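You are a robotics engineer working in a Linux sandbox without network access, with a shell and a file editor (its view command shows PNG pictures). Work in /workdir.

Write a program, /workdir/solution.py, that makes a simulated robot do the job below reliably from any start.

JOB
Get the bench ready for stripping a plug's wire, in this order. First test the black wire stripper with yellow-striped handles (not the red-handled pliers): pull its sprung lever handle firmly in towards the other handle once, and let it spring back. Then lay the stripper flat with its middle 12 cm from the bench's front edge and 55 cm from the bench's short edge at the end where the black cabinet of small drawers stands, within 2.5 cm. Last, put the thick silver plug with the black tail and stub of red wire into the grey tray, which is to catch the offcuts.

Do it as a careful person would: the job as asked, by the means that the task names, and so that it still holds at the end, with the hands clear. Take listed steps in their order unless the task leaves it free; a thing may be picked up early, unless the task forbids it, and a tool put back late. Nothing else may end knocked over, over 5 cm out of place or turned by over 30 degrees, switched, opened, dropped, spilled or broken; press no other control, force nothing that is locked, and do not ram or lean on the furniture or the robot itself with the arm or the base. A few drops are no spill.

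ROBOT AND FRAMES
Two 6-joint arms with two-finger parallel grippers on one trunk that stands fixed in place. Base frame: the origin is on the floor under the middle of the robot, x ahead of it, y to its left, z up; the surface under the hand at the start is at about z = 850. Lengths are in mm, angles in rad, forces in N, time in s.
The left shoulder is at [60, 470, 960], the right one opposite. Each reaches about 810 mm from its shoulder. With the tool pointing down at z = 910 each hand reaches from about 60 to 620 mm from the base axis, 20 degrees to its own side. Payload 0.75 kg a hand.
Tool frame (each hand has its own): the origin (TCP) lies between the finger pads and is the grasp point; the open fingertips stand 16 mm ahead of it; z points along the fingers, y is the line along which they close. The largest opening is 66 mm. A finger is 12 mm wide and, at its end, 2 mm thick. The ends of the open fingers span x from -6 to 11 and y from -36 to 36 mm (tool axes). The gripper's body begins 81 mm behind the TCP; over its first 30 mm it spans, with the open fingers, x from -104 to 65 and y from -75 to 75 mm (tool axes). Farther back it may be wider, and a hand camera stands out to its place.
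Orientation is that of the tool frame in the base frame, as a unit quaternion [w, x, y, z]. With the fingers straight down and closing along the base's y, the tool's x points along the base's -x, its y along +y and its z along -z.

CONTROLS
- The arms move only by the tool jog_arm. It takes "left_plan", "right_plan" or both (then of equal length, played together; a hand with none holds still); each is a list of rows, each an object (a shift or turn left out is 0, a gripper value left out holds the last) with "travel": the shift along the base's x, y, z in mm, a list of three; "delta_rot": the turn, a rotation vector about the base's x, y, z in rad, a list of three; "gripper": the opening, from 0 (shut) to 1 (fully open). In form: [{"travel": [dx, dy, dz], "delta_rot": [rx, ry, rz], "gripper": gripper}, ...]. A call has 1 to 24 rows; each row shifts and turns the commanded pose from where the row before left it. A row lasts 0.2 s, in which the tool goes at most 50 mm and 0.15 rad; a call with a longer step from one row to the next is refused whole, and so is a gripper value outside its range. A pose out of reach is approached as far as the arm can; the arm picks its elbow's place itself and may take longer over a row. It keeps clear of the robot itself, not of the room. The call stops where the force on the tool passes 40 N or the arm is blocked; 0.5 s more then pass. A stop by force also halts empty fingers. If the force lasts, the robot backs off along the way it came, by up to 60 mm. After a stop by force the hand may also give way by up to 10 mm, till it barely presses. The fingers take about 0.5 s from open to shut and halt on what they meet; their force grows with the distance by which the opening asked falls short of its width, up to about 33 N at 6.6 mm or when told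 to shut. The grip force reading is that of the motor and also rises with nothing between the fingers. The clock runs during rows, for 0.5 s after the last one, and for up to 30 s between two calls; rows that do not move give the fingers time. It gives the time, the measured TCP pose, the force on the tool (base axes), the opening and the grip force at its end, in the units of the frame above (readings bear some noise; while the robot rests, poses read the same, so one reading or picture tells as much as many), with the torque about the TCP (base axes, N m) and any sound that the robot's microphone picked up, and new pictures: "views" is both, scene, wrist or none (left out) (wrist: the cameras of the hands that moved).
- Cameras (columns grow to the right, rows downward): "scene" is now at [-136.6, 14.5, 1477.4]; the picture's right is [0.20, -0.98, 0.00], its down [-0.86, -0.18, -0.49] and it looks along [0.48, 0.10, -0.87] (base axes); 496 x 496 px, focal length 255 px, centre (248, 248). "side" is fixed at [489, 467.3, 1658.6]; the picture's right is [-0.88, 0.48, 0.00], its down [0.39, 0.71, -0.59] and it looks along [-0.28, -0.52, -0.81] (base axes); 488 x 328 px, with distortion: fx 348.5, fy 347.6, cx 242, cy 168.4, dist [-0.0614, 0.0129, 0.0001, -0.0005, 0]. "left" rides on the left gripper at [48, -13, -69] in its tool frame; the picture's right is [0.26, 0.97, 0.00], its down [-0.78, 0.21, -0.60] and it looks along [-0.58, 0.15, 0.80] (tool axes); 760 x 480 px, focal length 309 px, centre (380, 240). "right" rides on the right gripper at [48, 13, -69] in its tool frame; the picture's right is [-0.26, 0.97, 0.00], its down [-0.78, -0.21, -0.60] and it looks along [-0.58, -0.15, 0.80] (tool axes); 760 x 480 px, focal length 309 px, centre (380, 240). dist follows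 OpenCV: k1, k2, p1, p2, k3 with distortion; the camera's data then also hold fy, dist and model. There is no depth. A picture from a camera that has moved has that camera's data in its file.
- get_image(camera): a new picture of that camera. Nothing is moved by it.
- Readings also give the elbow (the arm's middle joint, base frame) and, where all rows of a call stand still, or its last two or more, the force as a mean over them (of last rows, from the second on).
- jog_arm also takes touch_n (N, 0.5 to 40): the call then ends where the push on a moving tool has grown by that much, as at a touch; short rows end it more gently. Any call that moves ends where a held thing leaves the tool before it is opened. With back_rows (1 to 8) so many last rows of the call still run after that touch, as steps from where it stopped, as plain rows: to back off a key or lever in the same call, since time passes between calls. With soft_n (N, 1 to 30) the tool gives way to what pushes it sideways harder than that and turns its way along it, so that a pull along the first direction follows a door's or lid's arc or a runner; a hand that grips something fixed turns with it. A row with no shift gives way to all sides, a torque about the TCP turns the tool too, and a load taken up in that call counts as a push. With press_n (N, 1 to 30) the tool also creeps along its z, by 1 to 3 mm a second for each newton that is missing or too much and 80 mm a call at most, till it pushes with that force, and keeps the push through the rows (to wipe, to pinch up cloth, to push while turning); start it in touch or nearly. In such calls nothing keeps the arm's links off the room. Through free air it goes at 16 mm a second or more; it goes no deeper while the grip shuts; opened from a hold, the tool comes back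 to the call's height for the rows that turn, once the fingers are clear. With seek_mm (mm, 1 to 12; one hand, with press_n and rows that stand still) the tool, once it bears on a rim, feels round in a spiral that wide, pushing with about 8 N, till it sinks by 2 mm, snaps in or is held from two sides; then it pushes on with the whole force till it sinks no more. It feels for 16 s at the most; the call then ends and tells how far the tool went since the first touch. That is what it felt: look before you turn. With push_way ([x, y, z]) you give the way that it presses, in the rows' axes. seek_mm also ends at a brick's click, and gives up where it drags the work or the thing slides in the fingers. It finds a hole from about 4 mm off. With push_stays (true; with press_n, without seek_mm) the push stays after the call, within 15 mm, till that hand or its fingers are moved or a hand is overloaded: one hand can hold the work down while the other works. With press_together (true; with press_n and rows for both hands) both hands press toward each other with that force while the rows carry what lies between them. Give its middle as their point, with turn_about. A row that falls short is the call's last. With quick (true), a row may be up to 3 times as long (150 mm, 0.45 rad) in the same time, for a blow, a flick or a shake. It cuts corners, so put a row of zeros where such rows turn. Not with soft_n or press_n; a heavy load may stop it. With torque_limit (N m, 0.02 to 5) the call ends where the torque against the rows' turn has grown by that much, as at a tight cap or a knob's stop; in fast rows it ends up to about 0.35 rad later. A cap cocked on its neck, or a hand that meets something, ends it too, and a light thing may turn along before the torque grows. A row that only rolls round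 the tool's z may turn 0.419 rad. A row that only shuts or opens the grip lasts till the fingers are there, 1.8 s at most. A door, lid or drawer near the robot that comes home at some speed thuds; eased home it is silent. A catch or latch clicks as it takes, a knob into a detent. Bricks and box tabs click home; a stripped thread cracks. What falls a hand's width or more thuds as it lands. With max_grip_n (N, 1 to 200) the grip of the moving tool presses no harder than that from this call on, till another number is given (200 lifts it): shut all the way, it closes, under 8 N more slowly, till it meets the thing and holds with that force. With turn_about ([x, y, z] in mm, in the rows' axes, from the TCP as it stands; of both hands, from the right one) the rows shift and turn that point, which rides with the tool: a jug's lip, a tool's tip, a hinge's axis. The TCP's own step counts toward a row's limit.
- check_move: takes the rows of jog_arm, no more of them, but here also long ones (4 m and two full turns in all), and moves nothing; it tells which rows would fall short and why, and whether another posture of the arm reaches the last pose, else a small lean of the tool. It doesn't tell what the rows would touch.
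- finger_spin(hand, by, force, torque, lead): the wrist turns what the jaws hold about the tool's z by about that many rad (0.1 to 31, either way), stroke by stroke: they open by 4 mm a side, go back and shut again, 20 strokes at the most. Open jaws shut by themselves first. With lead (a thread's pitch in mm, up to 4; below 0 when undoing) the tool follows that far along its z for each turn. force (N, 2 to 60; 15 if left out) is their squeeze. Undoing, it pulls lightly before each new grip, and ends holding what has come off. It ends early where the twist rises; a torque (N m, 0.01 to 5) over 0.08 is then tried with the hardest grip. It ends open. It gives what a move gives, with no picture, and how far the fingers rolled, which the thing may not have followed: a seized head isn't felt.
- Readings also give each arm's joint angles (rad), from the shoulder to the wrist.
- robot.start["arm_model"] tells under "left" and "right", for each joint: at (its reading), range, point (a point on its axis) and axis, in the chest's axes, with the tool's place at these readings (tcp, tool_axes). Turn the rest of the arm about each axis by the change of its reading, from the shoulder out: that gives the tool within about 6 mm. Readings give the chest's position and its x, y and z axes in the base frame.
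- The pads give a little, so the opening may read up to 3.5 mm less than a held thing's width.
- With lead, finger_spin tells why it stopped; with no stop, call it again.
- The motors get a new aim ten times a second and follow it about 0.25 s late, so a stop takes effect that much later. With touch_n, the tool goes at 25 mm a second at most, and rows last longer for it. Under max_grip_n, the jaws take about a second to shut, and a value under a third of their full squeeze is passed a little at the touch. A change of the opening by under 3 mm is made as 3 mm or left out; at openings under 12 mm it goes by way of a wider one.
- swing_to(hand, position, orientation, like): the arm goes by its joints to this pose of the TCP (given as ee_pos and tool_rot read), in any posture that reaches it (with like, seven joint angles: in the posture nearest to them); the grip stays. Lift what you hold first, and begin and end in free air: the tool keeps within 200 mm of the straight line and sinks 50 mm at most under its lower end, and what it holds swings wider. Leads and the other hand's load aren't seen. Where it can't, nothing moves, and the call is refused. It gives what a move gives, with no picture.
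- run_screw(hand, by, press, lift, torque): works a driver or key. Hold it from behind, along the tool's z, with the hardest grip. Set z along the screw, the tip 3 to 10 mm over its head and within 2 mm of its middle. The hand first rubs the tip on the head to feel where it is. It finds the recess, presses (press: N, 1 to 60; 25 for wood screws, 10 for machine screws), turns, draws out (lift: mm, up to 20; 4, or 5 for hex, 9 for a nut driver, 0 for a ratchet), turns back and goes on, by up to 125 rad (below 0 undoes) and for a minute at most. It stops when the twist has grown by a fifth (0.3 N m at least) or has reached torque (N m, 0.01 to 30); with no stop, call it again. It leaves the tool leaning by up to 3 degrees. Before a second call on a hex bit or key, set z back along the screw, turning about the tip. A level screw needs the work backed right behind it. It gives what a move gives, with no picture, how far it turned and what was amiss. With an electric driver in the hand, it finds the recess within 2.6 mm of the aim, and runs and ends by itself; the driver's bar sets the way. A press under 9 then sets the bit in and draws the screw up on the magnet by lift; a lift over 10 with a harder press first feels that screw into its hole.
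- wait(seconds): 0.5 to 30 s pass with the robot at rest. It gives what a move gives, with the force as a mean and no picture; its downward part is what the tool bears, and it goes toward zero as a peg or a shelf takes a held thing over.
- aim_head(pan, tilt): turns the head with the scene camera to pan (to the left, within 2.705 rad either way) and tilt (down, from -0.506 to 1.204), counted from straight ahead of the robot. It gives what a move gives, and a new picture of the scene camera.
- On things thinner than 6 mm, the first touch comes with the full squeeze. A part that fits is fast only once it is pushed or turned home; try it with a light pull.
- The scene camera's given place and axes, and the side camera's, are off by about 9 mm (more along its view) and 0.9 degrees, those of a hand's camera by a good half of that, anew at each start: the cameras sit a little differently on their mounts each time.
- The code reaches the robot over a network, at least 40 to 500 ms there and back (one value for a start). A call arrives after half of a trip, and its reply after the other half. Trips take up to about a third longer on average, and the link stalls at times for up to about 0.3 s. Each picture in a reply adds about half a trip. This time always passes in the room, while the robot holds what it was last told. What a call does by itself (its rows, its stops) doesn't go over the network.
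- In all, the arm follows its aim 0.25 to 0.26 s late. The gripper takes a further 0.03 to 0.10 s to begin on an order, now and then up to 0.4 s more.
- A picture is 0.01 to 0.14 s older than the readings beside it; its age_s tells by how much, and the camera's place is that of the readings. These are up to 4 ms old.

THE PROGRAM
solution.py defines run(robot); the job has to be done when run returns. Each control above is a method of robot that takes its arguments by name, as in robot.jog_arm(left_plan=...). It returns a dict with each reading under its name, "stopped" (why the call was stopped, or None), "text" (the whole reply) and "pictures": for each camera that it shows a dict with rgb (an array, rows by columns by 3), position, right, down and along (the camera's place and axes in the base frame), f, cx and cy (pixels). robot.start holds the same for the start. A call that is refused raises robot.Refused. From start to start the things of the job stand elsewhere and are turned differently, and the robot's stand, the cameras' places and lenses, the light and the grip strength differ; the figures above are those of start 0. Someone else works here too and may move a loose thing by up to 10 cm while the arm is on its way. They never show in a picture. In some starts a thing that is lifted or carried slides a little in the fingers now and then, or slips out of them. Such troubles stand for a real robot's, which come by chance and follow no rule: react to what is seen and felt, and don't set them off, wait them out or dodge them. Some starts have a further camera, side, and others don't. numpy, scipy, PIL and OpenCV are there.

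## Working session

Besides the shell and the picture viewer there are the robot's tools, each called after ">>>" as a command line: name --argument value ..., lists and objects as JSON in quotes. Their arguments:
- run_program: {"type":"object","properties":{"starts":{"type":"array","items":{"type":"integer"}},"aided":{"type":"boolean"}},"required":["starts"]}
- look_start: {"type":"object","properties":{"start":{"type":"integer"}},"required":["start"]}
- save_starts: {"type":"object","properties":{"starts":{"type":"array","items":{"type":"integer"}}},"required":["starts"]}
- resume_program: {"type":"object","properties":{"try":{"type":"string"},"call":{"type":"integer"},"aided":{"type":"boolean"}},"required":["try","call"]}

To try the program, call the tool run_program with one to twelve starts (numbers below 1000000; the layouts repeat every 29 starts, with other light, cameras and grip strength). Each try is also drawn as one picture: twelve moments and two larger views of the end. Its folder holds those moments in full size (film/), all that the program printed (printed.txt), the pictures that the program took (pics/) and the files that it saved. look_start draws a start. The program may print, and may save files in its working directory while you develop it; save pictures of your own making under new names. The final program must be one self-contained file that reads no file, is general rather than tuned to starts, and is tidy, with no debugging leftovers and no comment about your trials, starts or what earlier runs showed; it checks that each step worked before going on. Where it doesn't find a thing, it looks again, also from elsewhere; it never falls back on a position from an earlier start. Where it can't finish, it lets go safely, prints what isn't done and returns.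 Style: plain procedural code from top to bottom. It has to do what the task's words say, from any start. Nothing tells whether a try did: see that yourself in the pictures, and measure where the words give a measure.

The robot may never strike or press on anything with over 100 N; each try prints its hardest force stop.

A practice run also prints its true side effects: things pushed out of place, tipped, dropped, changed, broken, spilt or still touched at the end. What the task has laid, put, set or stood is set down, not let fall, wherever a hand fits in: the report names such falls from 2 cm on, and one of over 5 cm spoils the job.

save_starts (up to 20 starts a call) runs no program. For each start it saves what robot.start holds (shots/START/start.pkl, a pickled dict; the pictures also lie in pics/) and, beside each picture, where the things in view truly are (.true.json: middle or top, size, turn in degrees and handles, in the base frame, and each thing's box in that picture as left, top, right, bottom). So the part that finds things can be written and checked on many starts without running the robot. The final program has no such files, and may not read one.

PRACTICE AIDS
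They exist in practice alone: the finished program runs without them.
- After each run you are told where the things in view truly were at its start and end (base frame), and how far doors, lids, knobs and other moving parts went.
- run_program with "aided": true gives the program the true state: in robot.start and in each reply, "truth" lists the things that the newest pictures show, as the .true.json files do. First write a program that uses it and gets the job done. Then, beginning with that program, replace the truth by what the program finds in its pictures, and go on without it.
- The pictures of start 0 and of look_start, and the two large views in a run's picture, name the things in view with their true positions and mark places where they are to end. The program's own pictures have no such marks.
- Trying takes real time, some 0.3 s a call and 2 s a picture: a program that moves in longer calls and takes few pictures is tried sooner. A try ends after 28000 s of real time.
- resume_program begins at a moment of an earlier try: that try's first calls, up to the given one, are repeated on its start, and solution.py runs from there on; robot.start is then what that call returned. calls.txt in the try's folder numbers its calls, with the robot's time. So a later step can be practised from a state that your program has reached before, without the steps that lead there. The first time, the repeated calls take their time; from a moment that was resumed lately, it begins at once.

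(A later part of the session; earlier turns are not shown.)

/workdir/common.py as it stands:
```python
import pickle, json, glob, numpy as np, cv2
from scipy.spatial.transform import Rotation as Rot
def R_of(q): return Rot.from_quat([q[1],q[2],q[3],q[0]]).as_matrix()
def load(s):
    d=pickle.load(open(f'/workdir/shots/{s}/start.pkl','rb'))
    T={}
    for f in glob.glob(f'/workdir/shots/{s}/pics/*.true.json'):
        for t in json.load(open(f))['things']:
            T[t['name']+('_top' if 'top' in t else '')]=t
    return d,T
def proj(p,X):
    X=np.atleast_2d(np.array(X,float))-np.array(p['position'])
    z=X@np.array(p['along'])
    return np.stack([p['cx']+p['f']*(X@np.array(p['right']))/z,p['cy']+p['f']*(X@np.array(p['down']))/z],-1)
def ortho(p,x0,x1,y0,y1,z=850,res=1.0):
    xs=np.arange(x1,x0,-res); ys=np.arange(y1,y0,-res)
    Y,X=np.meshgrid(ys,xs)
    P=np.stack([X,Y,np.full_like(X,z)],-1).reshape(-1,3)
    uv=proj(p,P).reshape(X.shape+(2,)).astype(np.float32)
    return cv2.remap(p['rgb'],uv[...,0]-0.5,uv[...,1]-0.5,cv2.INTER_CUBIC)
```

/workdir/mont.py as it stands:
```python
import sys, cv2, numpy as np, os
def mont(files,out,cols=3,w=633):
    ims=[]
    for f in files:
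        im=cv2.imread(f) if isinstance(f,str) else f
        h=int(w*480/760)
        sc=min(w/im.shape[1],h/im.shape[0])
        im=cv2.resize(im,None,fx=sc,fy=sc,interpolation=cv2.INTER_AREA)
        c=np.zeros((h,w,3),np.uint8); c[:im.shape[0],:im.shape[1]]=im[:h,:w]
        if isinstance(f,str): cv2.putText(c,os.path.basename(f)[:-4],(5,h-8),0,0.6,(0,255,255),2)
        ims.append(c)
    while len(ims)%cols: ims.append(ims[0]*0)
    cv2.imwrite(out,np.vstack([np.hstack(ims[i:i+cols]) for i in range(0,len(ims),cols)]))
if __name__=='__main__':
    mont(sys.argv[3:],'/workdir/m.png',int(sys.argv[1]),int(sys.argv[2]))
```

View /workdir/o.png

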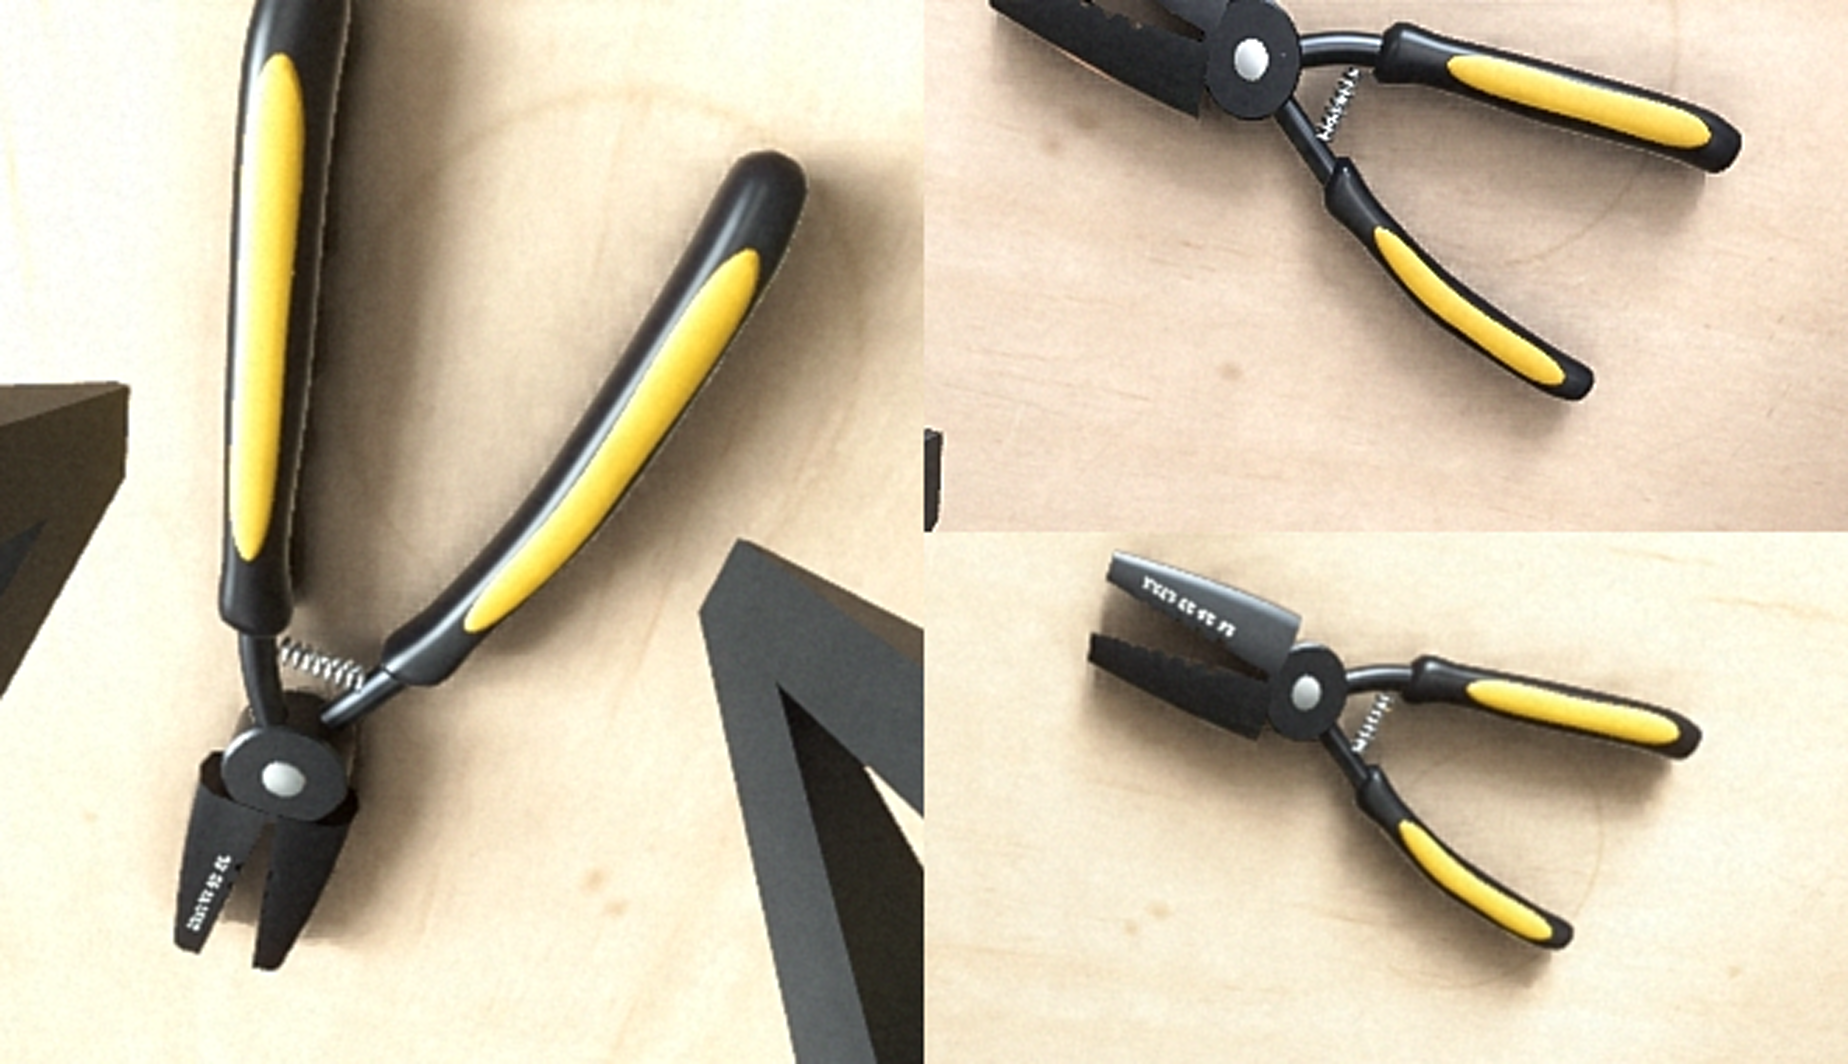

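```bash
cd /workdir; cat > solution.py <<'E'
import numpy as np, pickle
from scipy.spatial.transform import Rotation as Rot
LOG=[]
def R_of(q): return Rot.from_quat([q[1],q[2],q[3],q[0]]).as_matrix()
def down(yaw,rx=0,ry=0): return Rot.from_euler('z',yaw).as_matrix()@np.diag([-1.,1,-1])@Rot.from_rotvec([rx,ry,0]).as_matrix()
def run(robot):
    def rec(tag,r):
        LOG.append((tag,r))
        h='left' if tag[0]=='L' else 'right'
        print(tag,r['clock'],r['stopped'],[r.get(h+k) for k in ('_ee_pos','_tool_rot','_force','_opening','_grasp_force')])
        return r
    rec('start',robot.start)
    cmd={h:[np.array(robot.start[h+'_ee_pos']),R_of(robot.start[h+'_tool_rot'])] for h in('left','right')}
    def go(h,p,R,tag,step=35,grip=None,**kw):
        d=np.array(p)-cmd[h][0]; w=Rot.from_matrix(R@cmd[h][1].T).as_rotvec()
        n=int(max(1,np.ceil(np.linalg.norm(d)/step),np.ceil(np.linalg.norm(w)/0.14)))
        row={'travel':list(map(float,d/n)),'delta_rot':list(map(float,w/n))}
        if grip is not None: row['gripper']=grip
        cmd[h]=[np.array(p,float),R]
        print('CMD',np.round(p))
        return rec(tag,robot.jog_arm(**{h+'_plan':([row]*n+[{}])[:24]},**kw))
    T={t['name']+('_top' if 'top' in t else ''):t for t in robot.start['truth']}
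    piv=np.array(T['wire stripper lever']['pivot']); piv[2]=0
    b=T['workbench front strip_top']['top']; xf,yl=b[0]-140,b[1]+900
    for (dx,dy,z,yaw,rx,ry) in [(13,90,1030,-90,0,0),(13,70,970,-90,0,0),(13,65,930,-90,0,0),(13,65,900,-90,0,0),(13,65,950,-90,0,0),(13,110,940,-90,0,0),(13,70,940,-90,0,0),
        (25,70,940,-90,0,0),(0,70,940,-90,0,0),(13,70,940,-90,0.2,0),(13,70,940,-90,-0.2,0),(13,70,940,-90,0,0.25),(13,70,940,-90,0,-0.25),(13,70,960,-110,0,0),(0,60,960,-60,0,0),(-40,30,990,0,0,0),(-70,30,950,0,0,0),(-20,10,990,30,0,0)]:
        go('left',piv+[dx,dy,z],down(np.radians(yaw),rx,ry),'Ls',views='wrist')
    go('left',[xf+90,yl-120,1000],down(0),'Le',views='both')
    go('left',[xf+60,yl-60,940],down(0),'Le',views='both')
    go('left',[xf+10,yl-30,900],down(0),'Le',views='both')
    go('left',[xf+60,yl-150,1050],down(0),'Le',views='both')
    pl=np.array(T['xlr plug']['centre']); pl[2]=0; ya=np.radians(T['xlr plug']['yaw'])
    ya=(ya+np.pi/2-0.6)%np.pi-np.pi/2+0.6
    for z in (1030,970,930,900,1000):
        go('right',pl+[0,0,z],down(ya),'Rp',views='wrist')
    tr=np.array(T['grey scrap tray']['centre']); tr[2]=0
    for z in (1030,970,930,1050):
        go('right',tr+[0,0,z],down(np.pi/2),'Rt',views='wrist')
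    go('right',[300,-420,1050],down(0.5),'Rt',views='both')
    for pan,tilt in [(0.5,0.9),(0.0,0.9),(-0.3,0.9)]:
        rec('Rhead',robot.aim_head(pan=pan,tilt=tilt))
    pickle.dump(LOG,open('log.pkl','wb'))
E
```

```text
(no output)
```

>>> run_program --starts '[0,3,8,12]' --aided true

```text
start 0: the program ran to its end; ended at 71 s after 35 calls; force stops 0; side effects: none; picture: runs/005_start0/film.png
truly, at the start (base frame, mm): wire stripper lever middle [298.0, 240.0, 857.0], turned to -0.0 degrees (shut 0.0, open 11.0); wire stripper middle [319.0, 232.0, 856.0], turned -90.0 degrees; workbench front strip top [360.0, -300.0, 850.0], turned -90.0 degrees; xlr plug middle [473.0, -140.0, 858.0], turned 98.0 degrees; grey scrap tray top [400.0, -250.0, 851.0], turned -90.0 degrees; grey scrap tray middle [400.0, -250.0, 862.0], turned -90.0 degrees; sprung tester contact middle [540.0, 255.0, 868.0], slid to -0.0 (shut 0.0, open 3.0); usb plug middle [579.0, -179.0, 854.0], turned 52.0 degrees; battery tester middle [560.0, 230.0, 861.0], turned -90.0 degrees; mini usb plug middle [605.0, -263.0, 854.0], turned -16.0 degrees; pliers arm middle [627.0, -62.0, 854.0], turned to -0.0 degrees (shut 0.0, open 30.0); usb lead middle [644.0, -140.0, 853.0]; sponge middle [550.0, 370.0, 866.0]; small clear bag middle [647.0, -196.0, 850.0], its own corners [[614.0, -149.0, 850.0], [617.0, -245.0, 850.0], [679.0, -244.0, 850.0], [676.0, -148.0, 850.0]], 100% lying open; long-nose pliers middle [651.0, -46.0, 854.0], turned -90.0 degrees; small jack plug middle [608.0, -334.0, 855.0], turned -97.0 degrees
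truly, at the end (base frame, mm): wire stripper lever middle [298.0, 240.0, 857.0], turned to -0.0 degrees (shut 0.0, open 11.0); wire stripper middle [319.0, 232.0, 856.0], turned -90.0 degrees; workbench front strip top [360.0, -300.0, 850.0], turned -90.0 degrees; xlr plug middle [473.0, -140.0, 858.0], turned 98.0 degrees; grey scrap tray top [400.0, -250.0, 851.0], turned -90.0 degrees; grey scrap tray middle [400.0, -250.0, 862.0], turned -90.0 degrees; sponge middle [550.0, 370.0, 866.0]; new brass piezo disc middle [505.0, -630.0, 850.0], turned -90.0 degrees; small jack plug middle [608.0, -334.0, 855.0], turned -97.0 degrees; sprung tester contact middle [540.0, 255.0, 868.0], slid to -0.0 (shut 0.0, open 3.0); mini usb plug middle [605.0, -263.0, 854.0], turned -16.0 degrees; battery tester middle [560.0, 230.0, 861.0], turned -90.0 degrees; usb plug middle [579.0, -179.0, 854.0], turned 52.0 degrees; white battery cell middle [665.0, 442.0, 859.0], turned 0.0 degrees; purple battery cell middle [665.0, 472.0, 859.0], turned 0.0 degrees; blue parts tray middle [665.0, 460.0, 861.0], turned -90.0 degrees
truly, parts that move: wire stripper lever turns from 0 (shut) to 11 (open) degrees: -0 at the start, -0 to -0 on the way, -0 at the end; sprung tester contact slides from 0 (shut) to 3 (open) mm: -0 at the start, -0 to -0 on the way, -0 at the end; pliers arm turns from 0 (shut) to 30 (open) degrees: -0 at the start, -0 to -0 on the way, -0 at the end; recorder erase key slides from 0 (shut) to 1 (open) mm: -0 at the start, -0 to -0 on the way, -0 at the end; recorder record key slides from 0 (shut) to 1 (open) mm: -0 at the start, -0 to -0 on the way, -0 at the end; recorder power key slides from 0 (shut) to 1 (open) mm: -0 at the start, -0 to -0 on the way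, -0 at the end; recorder file key slides from 0 (shut) to 1 (open) mm: -0 at the start, -0 to -0 on the way, -0 at the end; recorder mark key slides from 0 (shut) to 1 (open) mm: -0 at the start, -0 to -0 on the way, -0 at the end
6.0, 0.2]
CMD [302. 267. 960.]
Ls 28.3 None [[302.6, 268.1, 960.1], [-0.012, 0.5, 0.866, -0.009], [11.4, -6.7, 1.6], 66.0, 0.0]
CMD [262. 237. 990.]
Ls 31.1 None [[261.7, 238.9, 985.9], [-0.005, 0.0, 1.0, 0.003], [1.6, 0.1, -9.3], 66.0, 0.0]
CMD [232. 237. 950.]
Ls 32.9 None [[233.8, 237.1, 951.0], [-0.002, -0.001, 1.0, 0.003], [10.0, -10.9, 2.0], 66.0, 0.1]
CMD [282. 217. 990.]
Ls 34.9 None [[278.1, 216.8, 993.3], [0.007, -0.256, 0.967, -0.003], [-10.0, 10.0, -6.2], 66.0, 0.1]
CMD [ 310.  480. 1000.]
Le 37.8 None [[310.7, 478.9, 1000.9], [-0.003, -0.001, 1.0, -0.01], [2.7, -0.6, -3.4], 66.0, 0.0]
CMD [280. 540. 940.]
Le 39.8 None [[281.1, 538.2, 944.6], [0.0, -0.001, 1.0, -0.011], [8.0, 1.5, 4.3], 66.0, 0.0]
CMD [230. 570. 900.]
Le 41.9 None [[229.8, 567.9, 905.2], [-0.003, -0.001, 1.0, -0.014], [11.2, 6.0, 0.8], 66.0, 0.1]
CMD [ 280.  450. 1050.]
Le 44.5 None [[279.7, 450.4, 1054.8], [0.004, 0.0, 1.0, -0.01], [-9.5, 2.1, -9.7], 66.0, 0.1]
CMD [ 473. -140. 1030.]
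Rp 48.5 None [[471.6, -140.5, 1030.7], [0.012, 0.754, -0.657, -0.011], [-26.0, -20.4, -12.7], 66.0, 0.1]
CMD [ 473. -140.  970.]
Rp 50.2 None [[471.7, -140.3, 952.9], [0.03, 0.752, -0.658, -0.015], [27.0, 21.3, 4.6], 66.0, 0.0]
CMD [ 473. -140.  930.]
Rp 51.8 None [[471.3, -140.7, 917.4], [0.026, 0.752, -0.658, -0.014], [21.3, 17.2, 2.4], 66.0, 0.1]
CMD [ 473. -140.  900.]
Rp 53.2 None [[469.9, -141.9, 891.8], [0.021, 0.753, -0.658, -0.014], [16.3, 12.8, 1.4], 66.0, 0.1]
CMD [ 473. -140. 1000.]
Rp 55.1 None [[472.3, -139.9, 997.7], [0.014, 0.755, -0.656, -0.013], [-22.7, -17.6, -10.0], 66.0, 0.1]
CMD [ 400. -250. 1030.]
Rt 57.3 None [[401.2, -247.6, 1024.2], [0.02, 0.708, -0.706, -0.014], [17.0, 11.5, 6.0], 66.0, 0.0]
CMD [ 400. -250.  970.]
Rt 58.9 None [[398.8, -250.0, 973.9], [-0.01, -0.706, 0.708, 0.011], [7.1, 5.5, 5.6], 66.0, 0.1]
CMD [ 400. -250.  930.]
Rt 60.5 None [[399.2, -250.0, 938.7], [0.003, 0.707, -0.707, -0.009], [2.2, 1.1, 7.4], 66.0, 0.0]
CMD [ 400. -250. 1050.]
Rt 62.6 None [[398.8, -249.7, 1039.0], [0.025, 0.707, -0.706, -0.015], [0.3, -0.3, -9.3], 66.0, 0.1]
CMD [ 300 -420 1050]
Rt 65.4 None [[303.5, -417.5, 1052.2], [-0.007, -0.251, 0.968, 0.011], [14.0, 3.1, 4.4], 66.0, 0.1]
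Rhead 67.3 None [[303.1, -417.7, 1051.9], [-0.008, -0.251, 0.968, 0.01], [11.5, 3.3, 3.5], 66.0, 0.0]
Rhead 69.2 None [[302.9, -418.0, 1051.8], [-0.008, -0.25, 0.968, 0.01], [10.8, 2.8, 1.5], 66.0, 0.0]
Rhead 70.9 None [[302.6, -418.2, 1051.7], [-0.009, -0.25, 0.968, 0.01], [10.1, 2.8, 1.4], 66.0, 0.0]

start 3: the program ran to its end; ended at 60 s after 35 calls; force stops 0; side effects: none; picture: runs/005_start3/film.png
truly, at the start (base frame, mm): wire stripper lever middle [329.0, 317.0, 857.0], turned to -0.0 degrees (shut 0.0, open 11.0); wire stripper middle [350.0, 309.0, 856.0], turned -90.0 degrees; workbench front strip top [360.0, -250.0, 850.0], turned -90.0 degrees; xlr plug middle [316.0, -49.0, 858.0], turned 65.0 degrees; grey scrap tray top [400.0, -200.0, 851.0], turned -90.0 degrees; grey scrap tray middle [400.0, -200.0, 862.0], turned -90.0 degrees; sprung tester contact middle [540.0, 305.0, 868.0], slid to -0.0 (shut 0.0, open 3.0); battery tester middle [560.0, 280.0, 861.0], turned -90.0 degrees; sponge middle [550.0, 420.0, 866.0]; usb plug middle [579.0, -129.0, 854.0], turned 52.0 degrees; pliers arm middle [627.0, -12.0, 854.0], turned to -0.0 degrees (shut 0.0, open 30.0); usb lead middle [644.0, -90.0, 853.0]; long-nose pliers middle [651.0, 4.0, 854.0], turned -90.0 degrees; mini usb plug middle [605.0, -213.0, 854.0], turned -16.0 degrees; small clear bag middle [647.0, -147.0, 850.0], its own corners [[614.0, -99.0, 850.0], [617.0, -195.0, 850.0], [679.0, -194.0, 850.0], [676.0, -98.0, 850.0]], 100% lying open; soldering iron middle [661.0, -15.0, 871.0], turned 137.0 degrees
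truly, at the end (base frame, mm): wire stripper lever middle [329.0, 317.0, 857.0], turned to -0.0 degrees (shut 0.0, open 11.0); wire stripper middle [350.0, 309.0, 856.0], turned -90.0 degrees; workbench front strip top [360.0, -250.0, 850.0], turned -90.0 degrees; xlr plug middle [316.0, -49.0, 858.0], turned 65.0 degrees; grey scrap tray top [400.0, -200.0, 851.0], turned -90.0 degrees; grey scrap tray middle [400.0, -200.0, 862.0], turned -90.0 degrees; new brass piezo disc middle [505.0, -580.0, 850.0], turned -90.0 degrees; sponge middle [550.0, 420.0, 866.0]; small jack plug middle [608.0, -284.0, 855.0], turned -97.0 degrees; battery tester middle [560.0, 280.0, 861.0], turned -90.0 degrees; brass tip cleaner middle [525.0, -710.0, 859.0], turned -90.0 degrees; tip cleaner tray middle [525.0, -710.0, 854.0], turned -90.0 degrees; mini usb plug middle [605.0, -213.0, 854.0], turned -16.0 degrees; white battery cell middle [665.0, 492.0, 859.0], turned 0.0 degrees; purple battery cell middle [665.0, 522.0, 859.0], turned 0.0 degrees; blue parts tray middle [665.0, 510.0, 861.0], turned -90.0 degrees
truly, parts that move: wire stripper lever turns from 0 (shut) to 11 (open) degrees: -0 at the start, -0 to -0 on the way, -0 at the end; sprung tester contact slides from 0 (shut) to 3 (open) mm: -0 at the start, -0 to -0 on the way, -0 at the end; pliers arm turns from 0 (shut) to 30 (open) degrees: -0 at the start, -0 to -0 on the way, -0 at the end; recorder power key slides from 0 (shut) to 1 (open) mm: -0 at the start, -0 to -0 on the way, -0 at the end; recorder file key slides from 0 (shut) to 1 (open) mm: -0 at the start, -0 to -0 on the way, -0 at the end; recorder gain minus key slides from 0 (shut) to 1 (open) mm: -0 at the start, -0 to -0 on the way, -0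 at the end; recorder mark key slides from 0 (shut) to 1 (open) mm: -0 at the start, -0 to -0 on the way, -0 at the end
76, -0.016], [-4.6, 2.3, -6.0], 65.9, 0.0]
CMD [333. 344. 960.]
Ls 24.0 None [[332.7, 346.3, 958.9], [-0.01, 0.5, 0.866, -0.01], [13.2, -5.3, 2.4], 65.9, 0.1]
CMD [293. 314. 990.]
Ls 26.6 None [[292.0, 315.5, 987.5], [-0.005, 0.003, 1.0, 0.002], [3.3, -0.1, -6.4], 65.9, 0.2]
CMD [263. 314. 950.]
Ls 27.9 None [[262.5, 317.2, 953.1], [-0.003, 0.003, 1.0, 0.001], [10.9, -6.9, 2.0], 65.9, 0.1]
CMD [313. 294. 990.]
Ls 29.8 None [[309.0, 295.3, 993.2], [0.006, -0.254, 0.967, 0.001], [-9.0, 5.8, -6.1], 65.9, 0.1]
CMD [ 310.  530. 1000.]
Le 32.2 None [[305.6, 530.8, 1002.5], [0.003, 0.002, 1.0, -0.007], [-8.2, -3.3, -6.1], 65.9, 0.1]
CMD [280. 590. 940.]
Le 33.8 None [[278.3, 590.9, 946.1], [0.006, 0.003, 1.0, -0.007], [0.7, 0.4, 6.9], 65.9, 0.1]
CMD [230. 620. 900.]
Le 35.5 None [[229.3, 619.3, 905.4], [0.005, 0.001, 1.0, -0.008], [3.1, 1.0, 6.3], 65.9, 0.0]
CMD [ 280.  500. 1050.]
Le 37.7 None [[277.3, 502.2, 1050.9], [-0.001, 0.0, 1.0, -0.008], [-5.0, 1.0, -7.9], 65.9, 0.1]
CMD [ 316.  -49. 1030.]
Rp 40.6 None [[315.7, -47.3, 1019.9], [-0.021, -0.538, 0.843, 0.0], [14.0, 23.6, 6.7], 65.9, 0.1]
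CMD [316. -49. 970.]
Rp 42.0 None [[316.0, -49.1, 960.8], [-0.021, -0.537, 0.843, 0.0], [12.9, 19.9, 4.3], 65.9, 0.1]
CMD [316. -49. 930.]
Rp 43.3 None [[314.6, -51.2, 927.3], [-0.015, -0.537, 0.843, 0.003], [6.6, 11.2, 2.3], 65.9, 0.1]
CMD [316. -49. 900.]
Rp 44.5 None [[315.7, -49.7, 908.6], [-0.004, -0.537, 0.843, 0.009], [1.3, 2.7, 6.1], 65.9, 0.1]
CMD [ 316.  -49. 1000.]
Rp 46.0 None [[316.1, -49.7, 984.7], [-0.023, -0.538, 0.843, 0.0], [0.0, -0.1, -7.3], 65.9, 0.1]
CMD [ 400. -200. 1030.]
Rt 48.2 None [[402.1, -198.3, 1024.5], [-0.02, -0.707, 0.707, 0.012], [14.4, 12.7, 1.7], 65.9, 0.0]
CMD [ 400. -200.  970.]
Rt 49.6 None [[399.0, -201.1, 972.0], [-0.017, -0.706, 0.708, 0.012], [8.0, 7.5, 5.0], 65.9, 0.1]
CMD [ 400. -200.  930.]
Rt 51.0 None [[398.4, -201.9, 939.3], [-0.007, -0.706, 0.708, 0.01], [1.7, 2.7, 6.3], 65.9, 0.0]
CMD [ 400. -200. 1050.]
Rt 52.7 None [[401.2, -200.5, 1042.7], [0.024, 0.707, -0.706, -0.013], [-1.6, -1.1, -8.7], 65.9, 0.0]
CMD [ 300 -420 1050]
Rt 55.3 None [[300.8, -419.7, 1055.4], [-0.006, -0.251, 0.968, 0.011], [10.3, 3.9, 3.2], 65.9, 0.1]
Rhead 56.7 None [[300.5, -419.9, 1055.2], [-0.006, -0.25, 0.968, 0.011], [10.7, 2.9, 2.7], 65.9, 0.1]
Rhead 58.3 None [[300.1, -420.1, 1054.9], [-0.007, -0.25, 0.968, 0.011], [9.8, 2.7, 2.6], 65.9, 0.0]
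Rhead 59.8 None [[299.9, -420.2, 1054.8], [-0.007, -0.25, 0.968, 0.011], [7.5, 2.3, 1.4], 65.9, 0.0]

start 8: the program ran to its end; ended at 61 s after 35 calls; force stops 0; side effects: none; picture: runs/005_start8/film.png
truly, at the start (base frame, mm): wire stripper lever middle [397.0, 269.0, 857.0], turned to -0.0 degrees (shut 0.0, open 11.0); wire stripper middle [418.0, 261.0, 856.0], turned -90.0 degrees; workbench front strip top [410.0, -300.0, 850.0], turned -90.0 degrees; xlr plug middle [523.0, 8.0, 858.0], turned 137.0 degrees; grey scrap tray top [450.0, -250.0, 851.0], turned -90.0 degrees; grey scrap tray middle [450.0, -250.0, 862.0], turned -90.0 degrees; sprung tester contact middle [590.0, 255.0, 868.0], slid to -0.0 (shut 0.0, open 3.0); battery tester middle [610.0, 230.0, 861.0], turned -90.0 degrees; sponge middle [600.0, 370.0, 866.0]; usb plug middle [629.0, -179.0, 854.0], turned 52.0 degrees; pliers arm middle [677.0, -62.0, 854.0], turned to -0.0 degrees (shut 0.0, open 30.0); usb lead middle [694.0, -140.0, 853.0]; long-nose pliers middle [701.0, -46.0, 854.0], turned -90.0 degrees; mini usb plug middle [655.0, -263.0, 854.0], turned -16.0 degrees; small clear bag middle [697.0, -197.0, 850.0], its own corners [[664.0, -149.0, 850.0], [667.0, -245.0, 850.0], [729.0, -244.0, 850.0], [726.0, -148.0, 850.0]], 100% lying open; soldering iron middle [711.0, -65.0, 871.0], turned 137.0 degrees
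truly, at the end (base frame, mm): wire stripper lever middle [397.0, 269.0, 857.0], turned to -0.0 degrees (shut 0.0, open 11.0); wire stripper middle [418.0, 261.0, 856.0], turned -90.0 degrees; workbench front strip top [410.0, -300.0, 850.0], turned -90.0 degrees; xlr plug middle [523.0, 8.0, 858.0], turned 137.0 degrees; grey scrap tray top [450.0, -250.0, 851.0], turned -90.0 degrees; sponge middle [600.0, 370.0, 866.0]; sprung tester contact middle [590.0, 255.0, 868.0], slid to -0.0 (shut 0.0, open 3.0); battery tester middle [610.0, 230.0, 861.0], turned -90.0 degrees; grey scrap tray middle [450.0, -250.0, 862.0], turned -90.0 degrees; white battery cell middle [715.0, 442.0, 859.0], turned 0.0 degrees; purple battery cell middle [715.0, 472.0, 859.0], turned 0.0 degrees; blue parts tray middle [715.0, 460.0, 861.0], turned -90.0 degrees; green battery cell middle [715.0, 502.0, 859.0], turned 0.0 degrees
truly, parts that move: wire stripper lever turns from 0 (shut) to 11 (open) degrees: -0 at the start, -0 to -0 on the way, -0 at the end; sprung tester contact slides from 0 (shut) to 3 (open) mm: -0 at the start, -0 to -0 on the way, -0 at the end; pliers arm turns from 0 (shut) to 30 (open) degrees: -0 at the start, -0 to -0 on the way, -0 at the end
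9.6, 6.0, -5.4], 66.0, 0.0]
CMD [401. 296. 960.]
Ls 23.9 None [[400.9, 296.5, 954.3], [-0.015, 0.501, 0.866, -0.01], [15.4, -6.3, 1.9], 66.0, 0.0]
CMD [361. 266. 990.]
Ls 26.4 None [[361.5, 264.6, 986.0], [-0.005, 0.001, 1.0, 0.001], [9.4, -5.7, -1.6], 66.0, 0.0]
CMD [331. 266. 950.]
Ls 27.8 None [[331.5, 267.0, 946.7], [-0.008, -0.001, 1.0, 0.004], [12.1, -8.0, 1.0], 66.0, 0.0]
CMD [381. 246. 990.]
Ls 29.6 None [[376.6, 246.0, 992.1], [0.003, -0.257, 0.966, 0.001], [-12.6, 7.5, -4.1], 66.0, 0.1]
CMD [ 360.  480. 1000.]
Le 31.9 None [[363.8, 475.8, 1000.6], [-0.004, -0.002, 1.0, -0.005], [14.0, -1.1, 1.7], 66.0, 0.1]
CMD [330. 540. 940.]
Le 33.5 None [[329.1, 536.1, 942.3], [-0.005, 0.0, 1.0, -0.009], [11.4, 1.5, 2.0], 66.0, 0.0]
CMD [280. 570. 900.]
Le 35.2 None [[279.0, 566.9, 903.4], [-0.005, 0.0, 1.0, -0.011], [11.3, 4.7, 0.2], 66.0, 0.2]
CMD [ 330.  450. 1050.]
Le 37.4 None [[328.2, 449.0, 1054.3], [0.002, 0.0, 1.0, -0.008], [-9.8, 2.5, -8.7], 66.0, 0.0]
CMD [ 523.    8. 1030.]
Rp 38.7 None [[391.5, -41.7, 1032.2], [0.003, 0.091, 0.996, 0.002], [-9.1, -12.5, -4.3], 66.0, 0.0]
CMD [523.   8. 970.]
Rp 40.1 None [[390.7, -42.9, 949.7], [-0.007, 0.092, 0.996, -0.016], [19.6, 26.1, 4.9], 66.0, 0.1]
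CMD [523.   8. 930.]
Rp 41.5 None [[390.3, -44.9, 912.5], [-0.007, 0.093, 0.996, -0.015], [17.9, 23.0, 2.7], 66.0, 0.0]
CMD [523.   8. 900.]
Rp 42.6 None [[390.1, -44.8, 890.8], [-0.002, 0.093, 0.996, -0.008], [10.1, 13.9, 2.8], 66.0, 0.0]
CMD [ 523.    8. 1000.]
Rp 44.2 None [[392.6, -42.3, 997.5], [0.002, 0.095, 0.995, -0.002], [-18.2, -23.5, -10.2], 66.0, 0.1]
CMD [ 450. -250. 1030.]
Rt 48.6 None [[321.4, -298.7, 1028.4], [0.013, 0.874, -0.486, -0.012], [10.0, 8.2, 2.6], 66.0, 0.0]
CMD [ 450. -250.  970.]
Rt 49.9 None [[318.5, -301.9, 978.0], [0.006, 0.873, -0.487, -0.008], [1.6, 1.5, 7.2], 66.0, 0.1]
CMD [ 450. -250.  930.]
Rt 51.3 None [[318.6, -301.9, 938.6], [0.006, 0.873, -0.487, -0.008], [2.2, 1.0, 6.7], 66.0, 0.1]
CMD [ 450. -250. 1050.]
Rt 53.1 None [[318.9, -301.9, 1043.1], [0.02, 0.874, -0.486, -0.016], [-0.2, -0.9, -9.5], 66.0, 0.1]
CMD [ 300 -420 1050]
Rt 55.8 None [[171.0, -471.2, 1056.2], [0.0, -0.505, 0.863, 0.006], [7.8, 2.5, 6.7], 66.0, 0.0]
Rhead 57.3 None [[170.7, -471.3, 1055.9], [-0.001, -0.505, 0.863, 0.005], [7.3, 1.9, 5.5], 66.0, 0.0]
Rhead 58.9 None [[170.6, -471.3, 1055.8], [-0.001, -0.505, 0.863, 0.006], [6.5, 2.2, 5.2], 66.0, 0.1]
Rhead 60.4 None [[170.4, -471.3, 1055.6], [-0.001, -0.505, 0.863, 0.006], [5.9, 2.5, 2.8], 66.0, 0.2]

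start 12: the program ran to its end; ended at 72 s after 35 calls; force stops 0; side effects: none; picture: runs/005_start12/film.png
truly, at the start (base frame, mm): wire stripper lever middle [450.0, 205.0, 857.0], turned to -0.0 degrees (shut 0.0, open 11.0); wire stripper middle [471.0, 197.0, 856.0], turned -90.0 degrees; workbench front strip top [410.0, -350.0, 850.0], turned -90.0 degrees; xlr plug middle [519.0, -125.0, 858.0], turned 168.0 degrees; grey scrap tray top [450.0, -300.0, 851.0], turned -90.0 degrees; grey scrap tray middle [450.0, -300.0, 862.0], turned -90.0 degrees; sprung tester contact middle [590.0, 205.0, 868.0], slid to -0.0 (shut 0.0, open 3.0); battery tester middle [610.0, 180.0, 861.0], turned -90.0 degrees; sponge middle [600.0, 320.0, 866.0]; usb plug middle [629.0, -229.0, 854.0], turned 52.0 degrees; pliers arm middle [677.0, -112.0, 854.0], turned to -0.0 degrees (shut 0.0, open 30.0); mini usb plug middle [655.0, -313.0, 854.0], turned -16.0 degrees; usb lead middle [694.0, -190.0, 853.0]; small clear bag middle [697.0, -247.0, 850.0], its own corners [[664.0, -199.0, 850.0], [667.0, -295.0, 850.0], [729.0, -294.0, 850.0], [726.0, -198.0, 850.0]], 100% lying open; long-nose pliers middle [701.0, -96.0, 854.0], turned -90.0 degrees
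truly, at the end (base frame, mm): wire stripper lever middle [450.0, 205.0, 857.0], turned to -0.0 degrees (shut 0.0, open 11.0); wire stripper middle [471.0, 197.0, 856.0], turned -90.0 degrees; workbench front strip top [410.0, -350.0, 850.0], turned -90.0 degrees; xlr plug middle [519.0, -125.0, 858.0], turned 168.0 degrees; grey scrap tray top [450.0, -300.0, 851.0], turned -90.0 degrees; grey scrap tray middle [450.0, -300.0, 862.0], turned -90.0 degrees; sponge middle [600.0, 320.0, 866.0]; sprung tester contact middle [590.0, 205.0, 868.0], slid to -0.0 (shut 0.0, open 3.0); battery tester middle [610.0, 180.0, 861.0], turned -90.0 degrees; white battery cell middle [715.0, 392.0, 859.0], turned 0.0 degrees; new brass piezo disc middle [555.0, -680.0, 850.0], turned -90.0 degrees; purple battery cell middle [715.0, 422.0, 859.0], turned 0.0 degrees; blue parts tray middle [715.0, 410.0, 861.0], turned -90.0 degrees; green battery cell middle [715.0, 452.0, 859.0], turned 0.0 degrees; small jack plug middle [658.0, -384.0, 855.0], turned -97.0 degrees
truly, parts that move: wire stripper lever turns from 0 (shut) to 11 (open) degrees: -0 at the start, -0 to -0 on the way, -0 at the end; sprung tester contact slides from 0 (shut) to 3 (open) mm: -0 at the start, -0 to -0 on the way, -0 at the end; pliers arm turns from 0 (shut) to 30 (open) degrees: -0 at the start, -0 to -0 on the way, -0 at the end
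9, 0.0]
CMD [454. 232. 960.]
Ls 28.6 None [[454.2, 233.2, 950.7], [-0.019, 0.5, 0.866, -0.01], [17.1, -9.3, 1.1], 65.9, 0.0]
CMD [414. 202. 990.]
Ls 31.5 None [[416.1, 201.7, 981.0], [-0.01, 0.0, 1.0, 0.003], [11.8, -7.9, -2.9], 65.9, 0.0]
CMD [384. 202. 950.]
Ls 33.2 None [[383.8, 202.9, 944.0], [-0.01, 0.0, 1.0, 0.004], [13.4, -10.6, -0.1], 65.9, 0.1]
CMD [434. 182. 990.]
Ls 35.3 None [[431.7, 183.3, 993.4], [0.003, -0.254, 0.967, -0.002], [-14.5, 11.6, -5.7], 65.9, 0.1]
CMD [ 360.  430. 1000.]
Le 38.2 None [[362.5, 428.7, 1001.5], [-0.004, -0.001, 1.0, -0.006], [13.4, -2.1, 1.5], 65.9, 0.0]
CMD [330. 490. 940.]
Le 40.2 None [[330.0, 489.0, 942.8], [-0.007, 0.0, 1.0, -0.008], [13.8, -1.1, 1.7], 65.9, 0.1]
CMD [280. 520. 900.]
Le 42.4 None [[278.7, 519.3, 904.2], [-0.005, 0.0, 1.0, -0.011], [11.0, 1.0, 0.1], 65.9, 0.0]
CMD [ 330.  400. 1050.]
Le 45.0 None [[327.6, 400.9, 1055.4], [0.002, 0.001, 1.0, -0.01], [-9.7, 4.3, -8.1], 65.9, 0.2]
CMD [ 519. -125. 1030.]
Rp 47.5 None [[479.1, -132.2, 1033.3], [-0.005, 0.083, 0.997, -0.004], [-10.0, -6.5, -3.4], 65.9, 0.0]
CMD [ 519. -125.  970.]
Rp 49.4 None [[478.8, -132.4, 956.8], [-0.014, 0.084, 0.996, -0.014], [29.3, 24.3, 5.3], 65.9, 0.0]
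CMD [ 519. -125.  930.]
Rp 51.0 None [[477.8, -133.5, 917.0], [-0.014, 0.084, 0.996, -0.014], [26.1, 22.3, 2.4], 65.9, 0.0]
CMD [ 519. -125.  900.]
Rp 52.5 None [[477.6, -134.4, 892.9], [-0.01, 0.084, 0.996, -0.01], [20.5, 16.8, 1.9], 65.9, 0.1]
CMD [ 519. -125. 1000.]
Rp 54.4 None [[479.0, -133.4, 1006.7], [-0.001, 0.084, 0.997, -0.001], [-26.4, -20.3, -11.8], 65.9, 0.0]
CMD [ 450. -300. 1030.]
Rt 58.3 None [[412.9, -307.0, 1029.8], [0.016, 0.721, -0.693, -0.016], [18.4, 8.3, 5.8], 65.9, 0.1]
CMD [ 450. -300.  970.]
Rt 59.9 None [[410.4, -308.1, 980.7], [0.006, 0.721, -0.693, -0.012], [6.9, 3.7, 7.3], 65.9, 0.1]
CMD [ 450. -300.  930.]
Rt 61.5 None [[410.1, -308.5, 944.3], [0.001, 0.721, -0.693, -0.01], [2.6, 2.5, 7.4], 65.9, 0.0]
CMD [ 450. -300. 1050.]
Rt 63.7 None [[411.8, -308.2, 1045.6], [0.021, 0.722, -0.691, -0.018], [-1.6, 0.1, -9.0], 65.9, 0.0]
CMD [ 300 -420 1050]
Rt 66.5 None [[264.4, -428.2, 1059.1], [-0.003, -0.272, 0.962, 0.008], [11.8, 3.8, 5.9], 65.9, 0.0]
Rhead 68.5 None [[263.8, -428.7, 1059.1], [-0.003, -0.268, 0.963, 0.008], [12.1, 1.2, 5.0], 65.9, 0.0]
Rhead 70.4 None [[263.4, -428.8, 1058.9], [-0.004, -0.268, 0.963, 0.009], [10.9, 2.4, 4.5], 65.9, 0.0]
Rhead 72.1 None [[263.0, -428.8, 1058.6], [-0.004, -0.268, 0.963, 0.009], [10.7, 1.2, 2.7], 65.9, 0.0]
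```

```bash
cd /workdir; python3 - <<'E'
from common import *
L=pickle.load(open('runs/005_start8/log.pkl','rb'))
r=[r for t,r in L if t=='Rp'][0]
print(r['text']); print(r.keys())
E
cd runs/005_start0/pics; ls *right.png *scene.png | tr '\n' ' '; python3 /workdir/mont.py 3 633 023_right.png 024_right.png 025_right.png 026_right.png 028_right.png 030_right.png 019_left.png 020_left.png 021_left.png
```

```text
clock: 38.7
left_ee_pos: [328.5, 448.9, 1054.6]
left_tool_rot: [0.003, 0.001, 1.0, -0.008]
left_force: [-9.3, 2.3, -7.6]
left_ft_torque: [-0.05, -0.35, 0.0]
left_opening: 66.0
left_grasp_force: 0.1
left_joint angles: [0.066, -0.3, 0.0, 1.904, 0.016, 1.532, 0.065]
left_elbow: [27.9, 472.0, 1263.9]
right_ee_pos: [391.5, -41.7, 1032.2]
right_tool_rot: [0.003, 0.091, 0.996, 0.002]
right_force: [-9.1, -12.5, -4.3]
right_ft_torque: [0.33, -0.14, 0.08]
right_opening: 66.0
right_grasp_force: 0.0
right_joint angles: [0.913, 0.859, 0.0, 0.298, -0.003, 1.981, 1.094]
right_elbow: [222.9, -260.2, 1111.0]
right hand out of reach, approached as far as the arm can: row 2 (row 2: the arm is stretched; short by 15.0 mm and 0.052 rad)
right joints allow a turn about the tool's z of: [1.92, -4.014]
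chest position: [0.1, -0.0, 960.0]
chest axes: [[1.0, 0.0, 0.0], [0.0, 1.0, 0.0], [0.0, 0.0, 1.0]]
head pan, tilt: [0.197, 0.956]
dict_keys(['stopped', 'text', 'clock', 'left_ee_pos', 'left_tool_rot', 'left_force', 'left_ft_torque', 'left_opening', 'left_grasp_force', 'left_joint angles', 'left_elbow', 'right_ee_pos', 'right_tool_rot', 'right_force', 'right_ft_torque', 'right_opening', 'right_grasp_force', 'right_joint angles', 'right_elbow', 'right hand out of reach, approached as far as the arm can', "right joints allow a turn about the tool's z of", 'chest position', 'chest axes', 'head pan, tilt', 'truth', 'pictures'])
000_right.png 000_scene.png 024_scene.png 025_scene.png 026_scene.png 027_scene.png 028_right.png 029_right.png 031_right.png 032_right.png 033_right.png 034_right.png 036_right.png 037_right.png 038_right.png 040_right.png 040_scene.png 041_scene.png 042_scene.png 043_scene.png [ WARN:0@0.008] global loadsave.cpp:275 findDecoder imread_('023_right.png'): can't open/read file: check file path/integrity
Traceback (most recent call last):
  File "/workdir/mont.py", line 15, in <module>
    mont(sys.argv[3:],'/workdir/m.png',int(sys.argv[1]),int(sys.argv[2]))
    ~~~~^^^^^^^^^^^^^^^^^^^^^^^^^^^^^^^^^^^^^^^^^^^^^^^^^^^^^^^^^^^^^^^^^
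  File "/workdir/mont.py", line 7, in mont
    sc=min(w/im.shape[1],h/im.shape[0])
             ^^^^^^^^
AttributeError: 'NoneType' object has no attribute 'shape'
```

View /workdir/m.png

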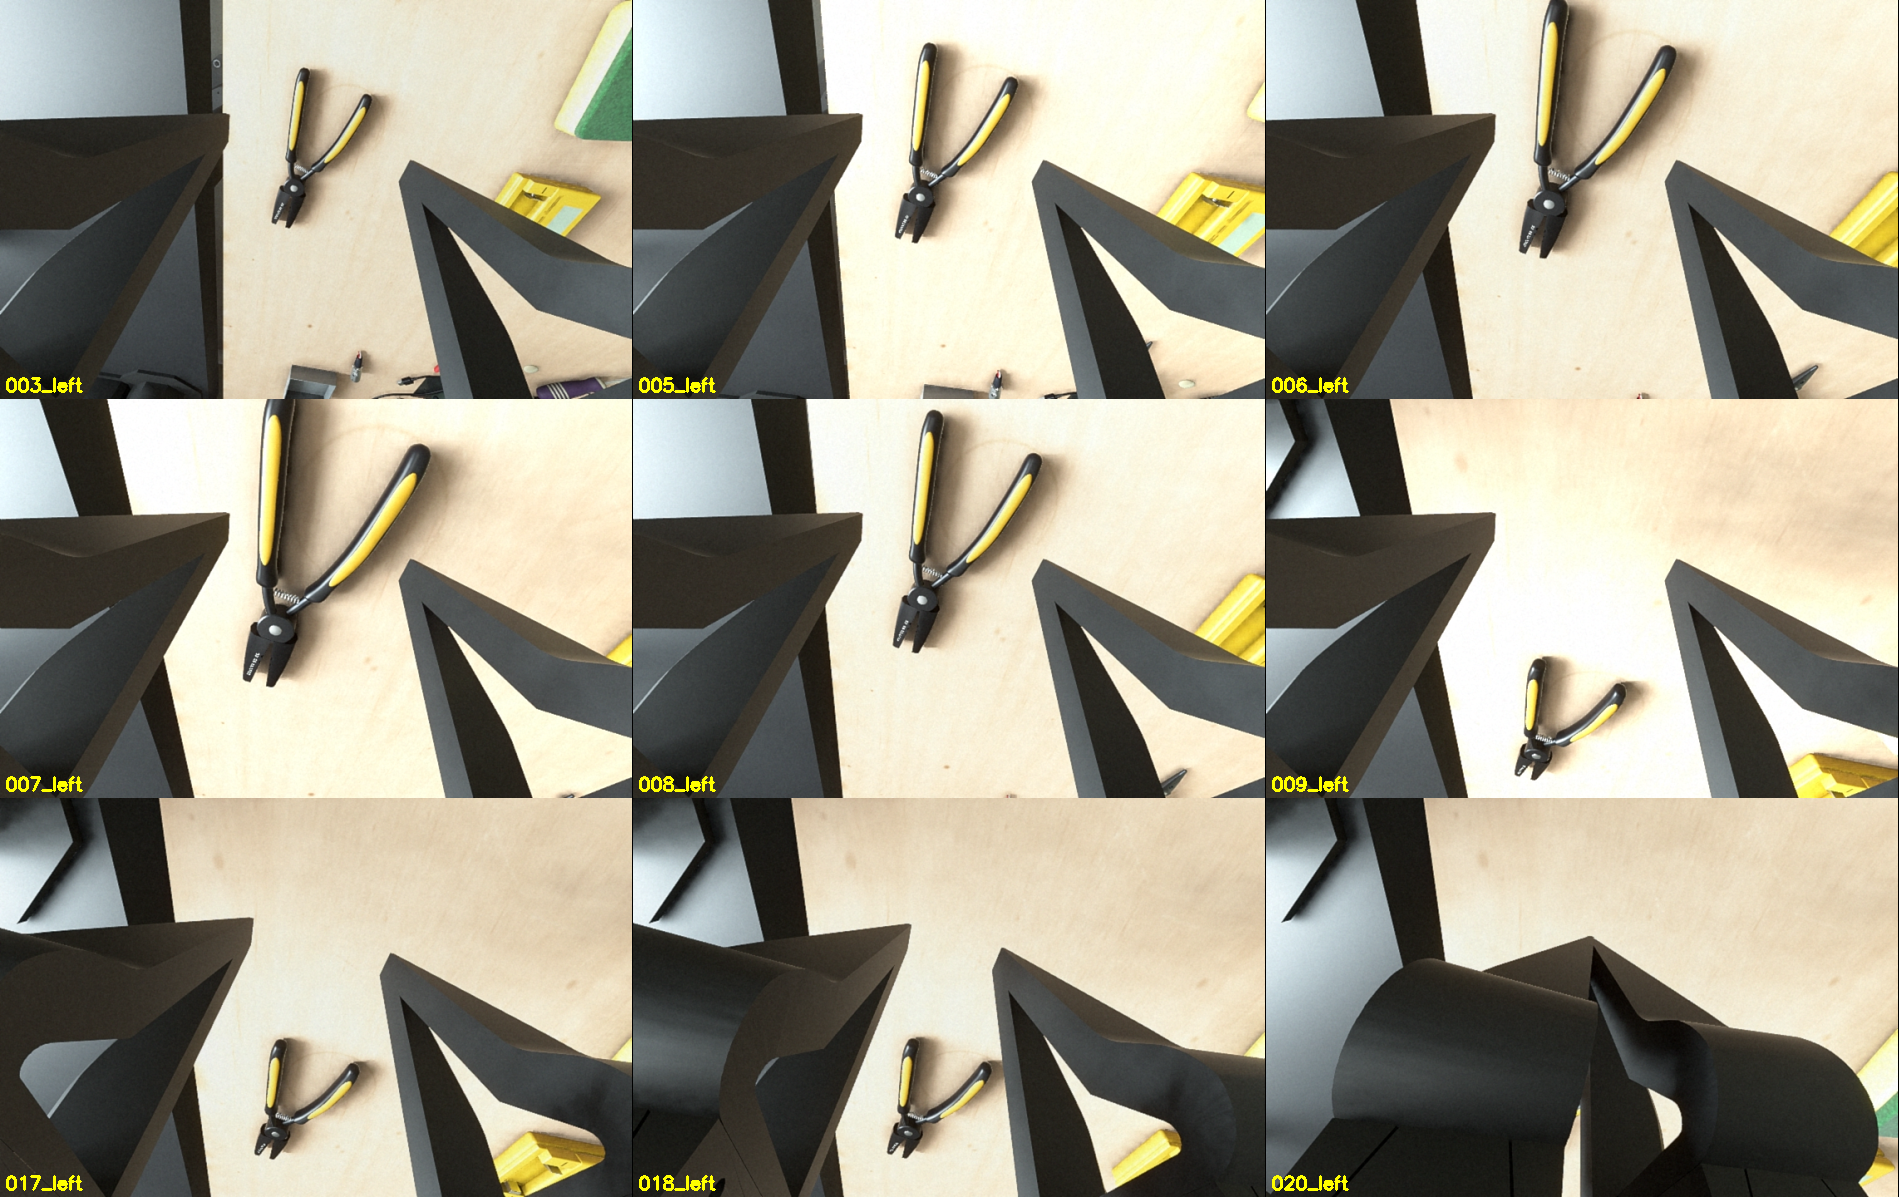

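```bash
cd /workdir/runs/005_start0/pics; python3 /workdir/mont.py 3 633 028_right.png 029_right.png 031_right.png 032_right.png 034_right.png 037_right.png 024_left.png 025_left.png 026_left.png
```

```text
(no output)
```

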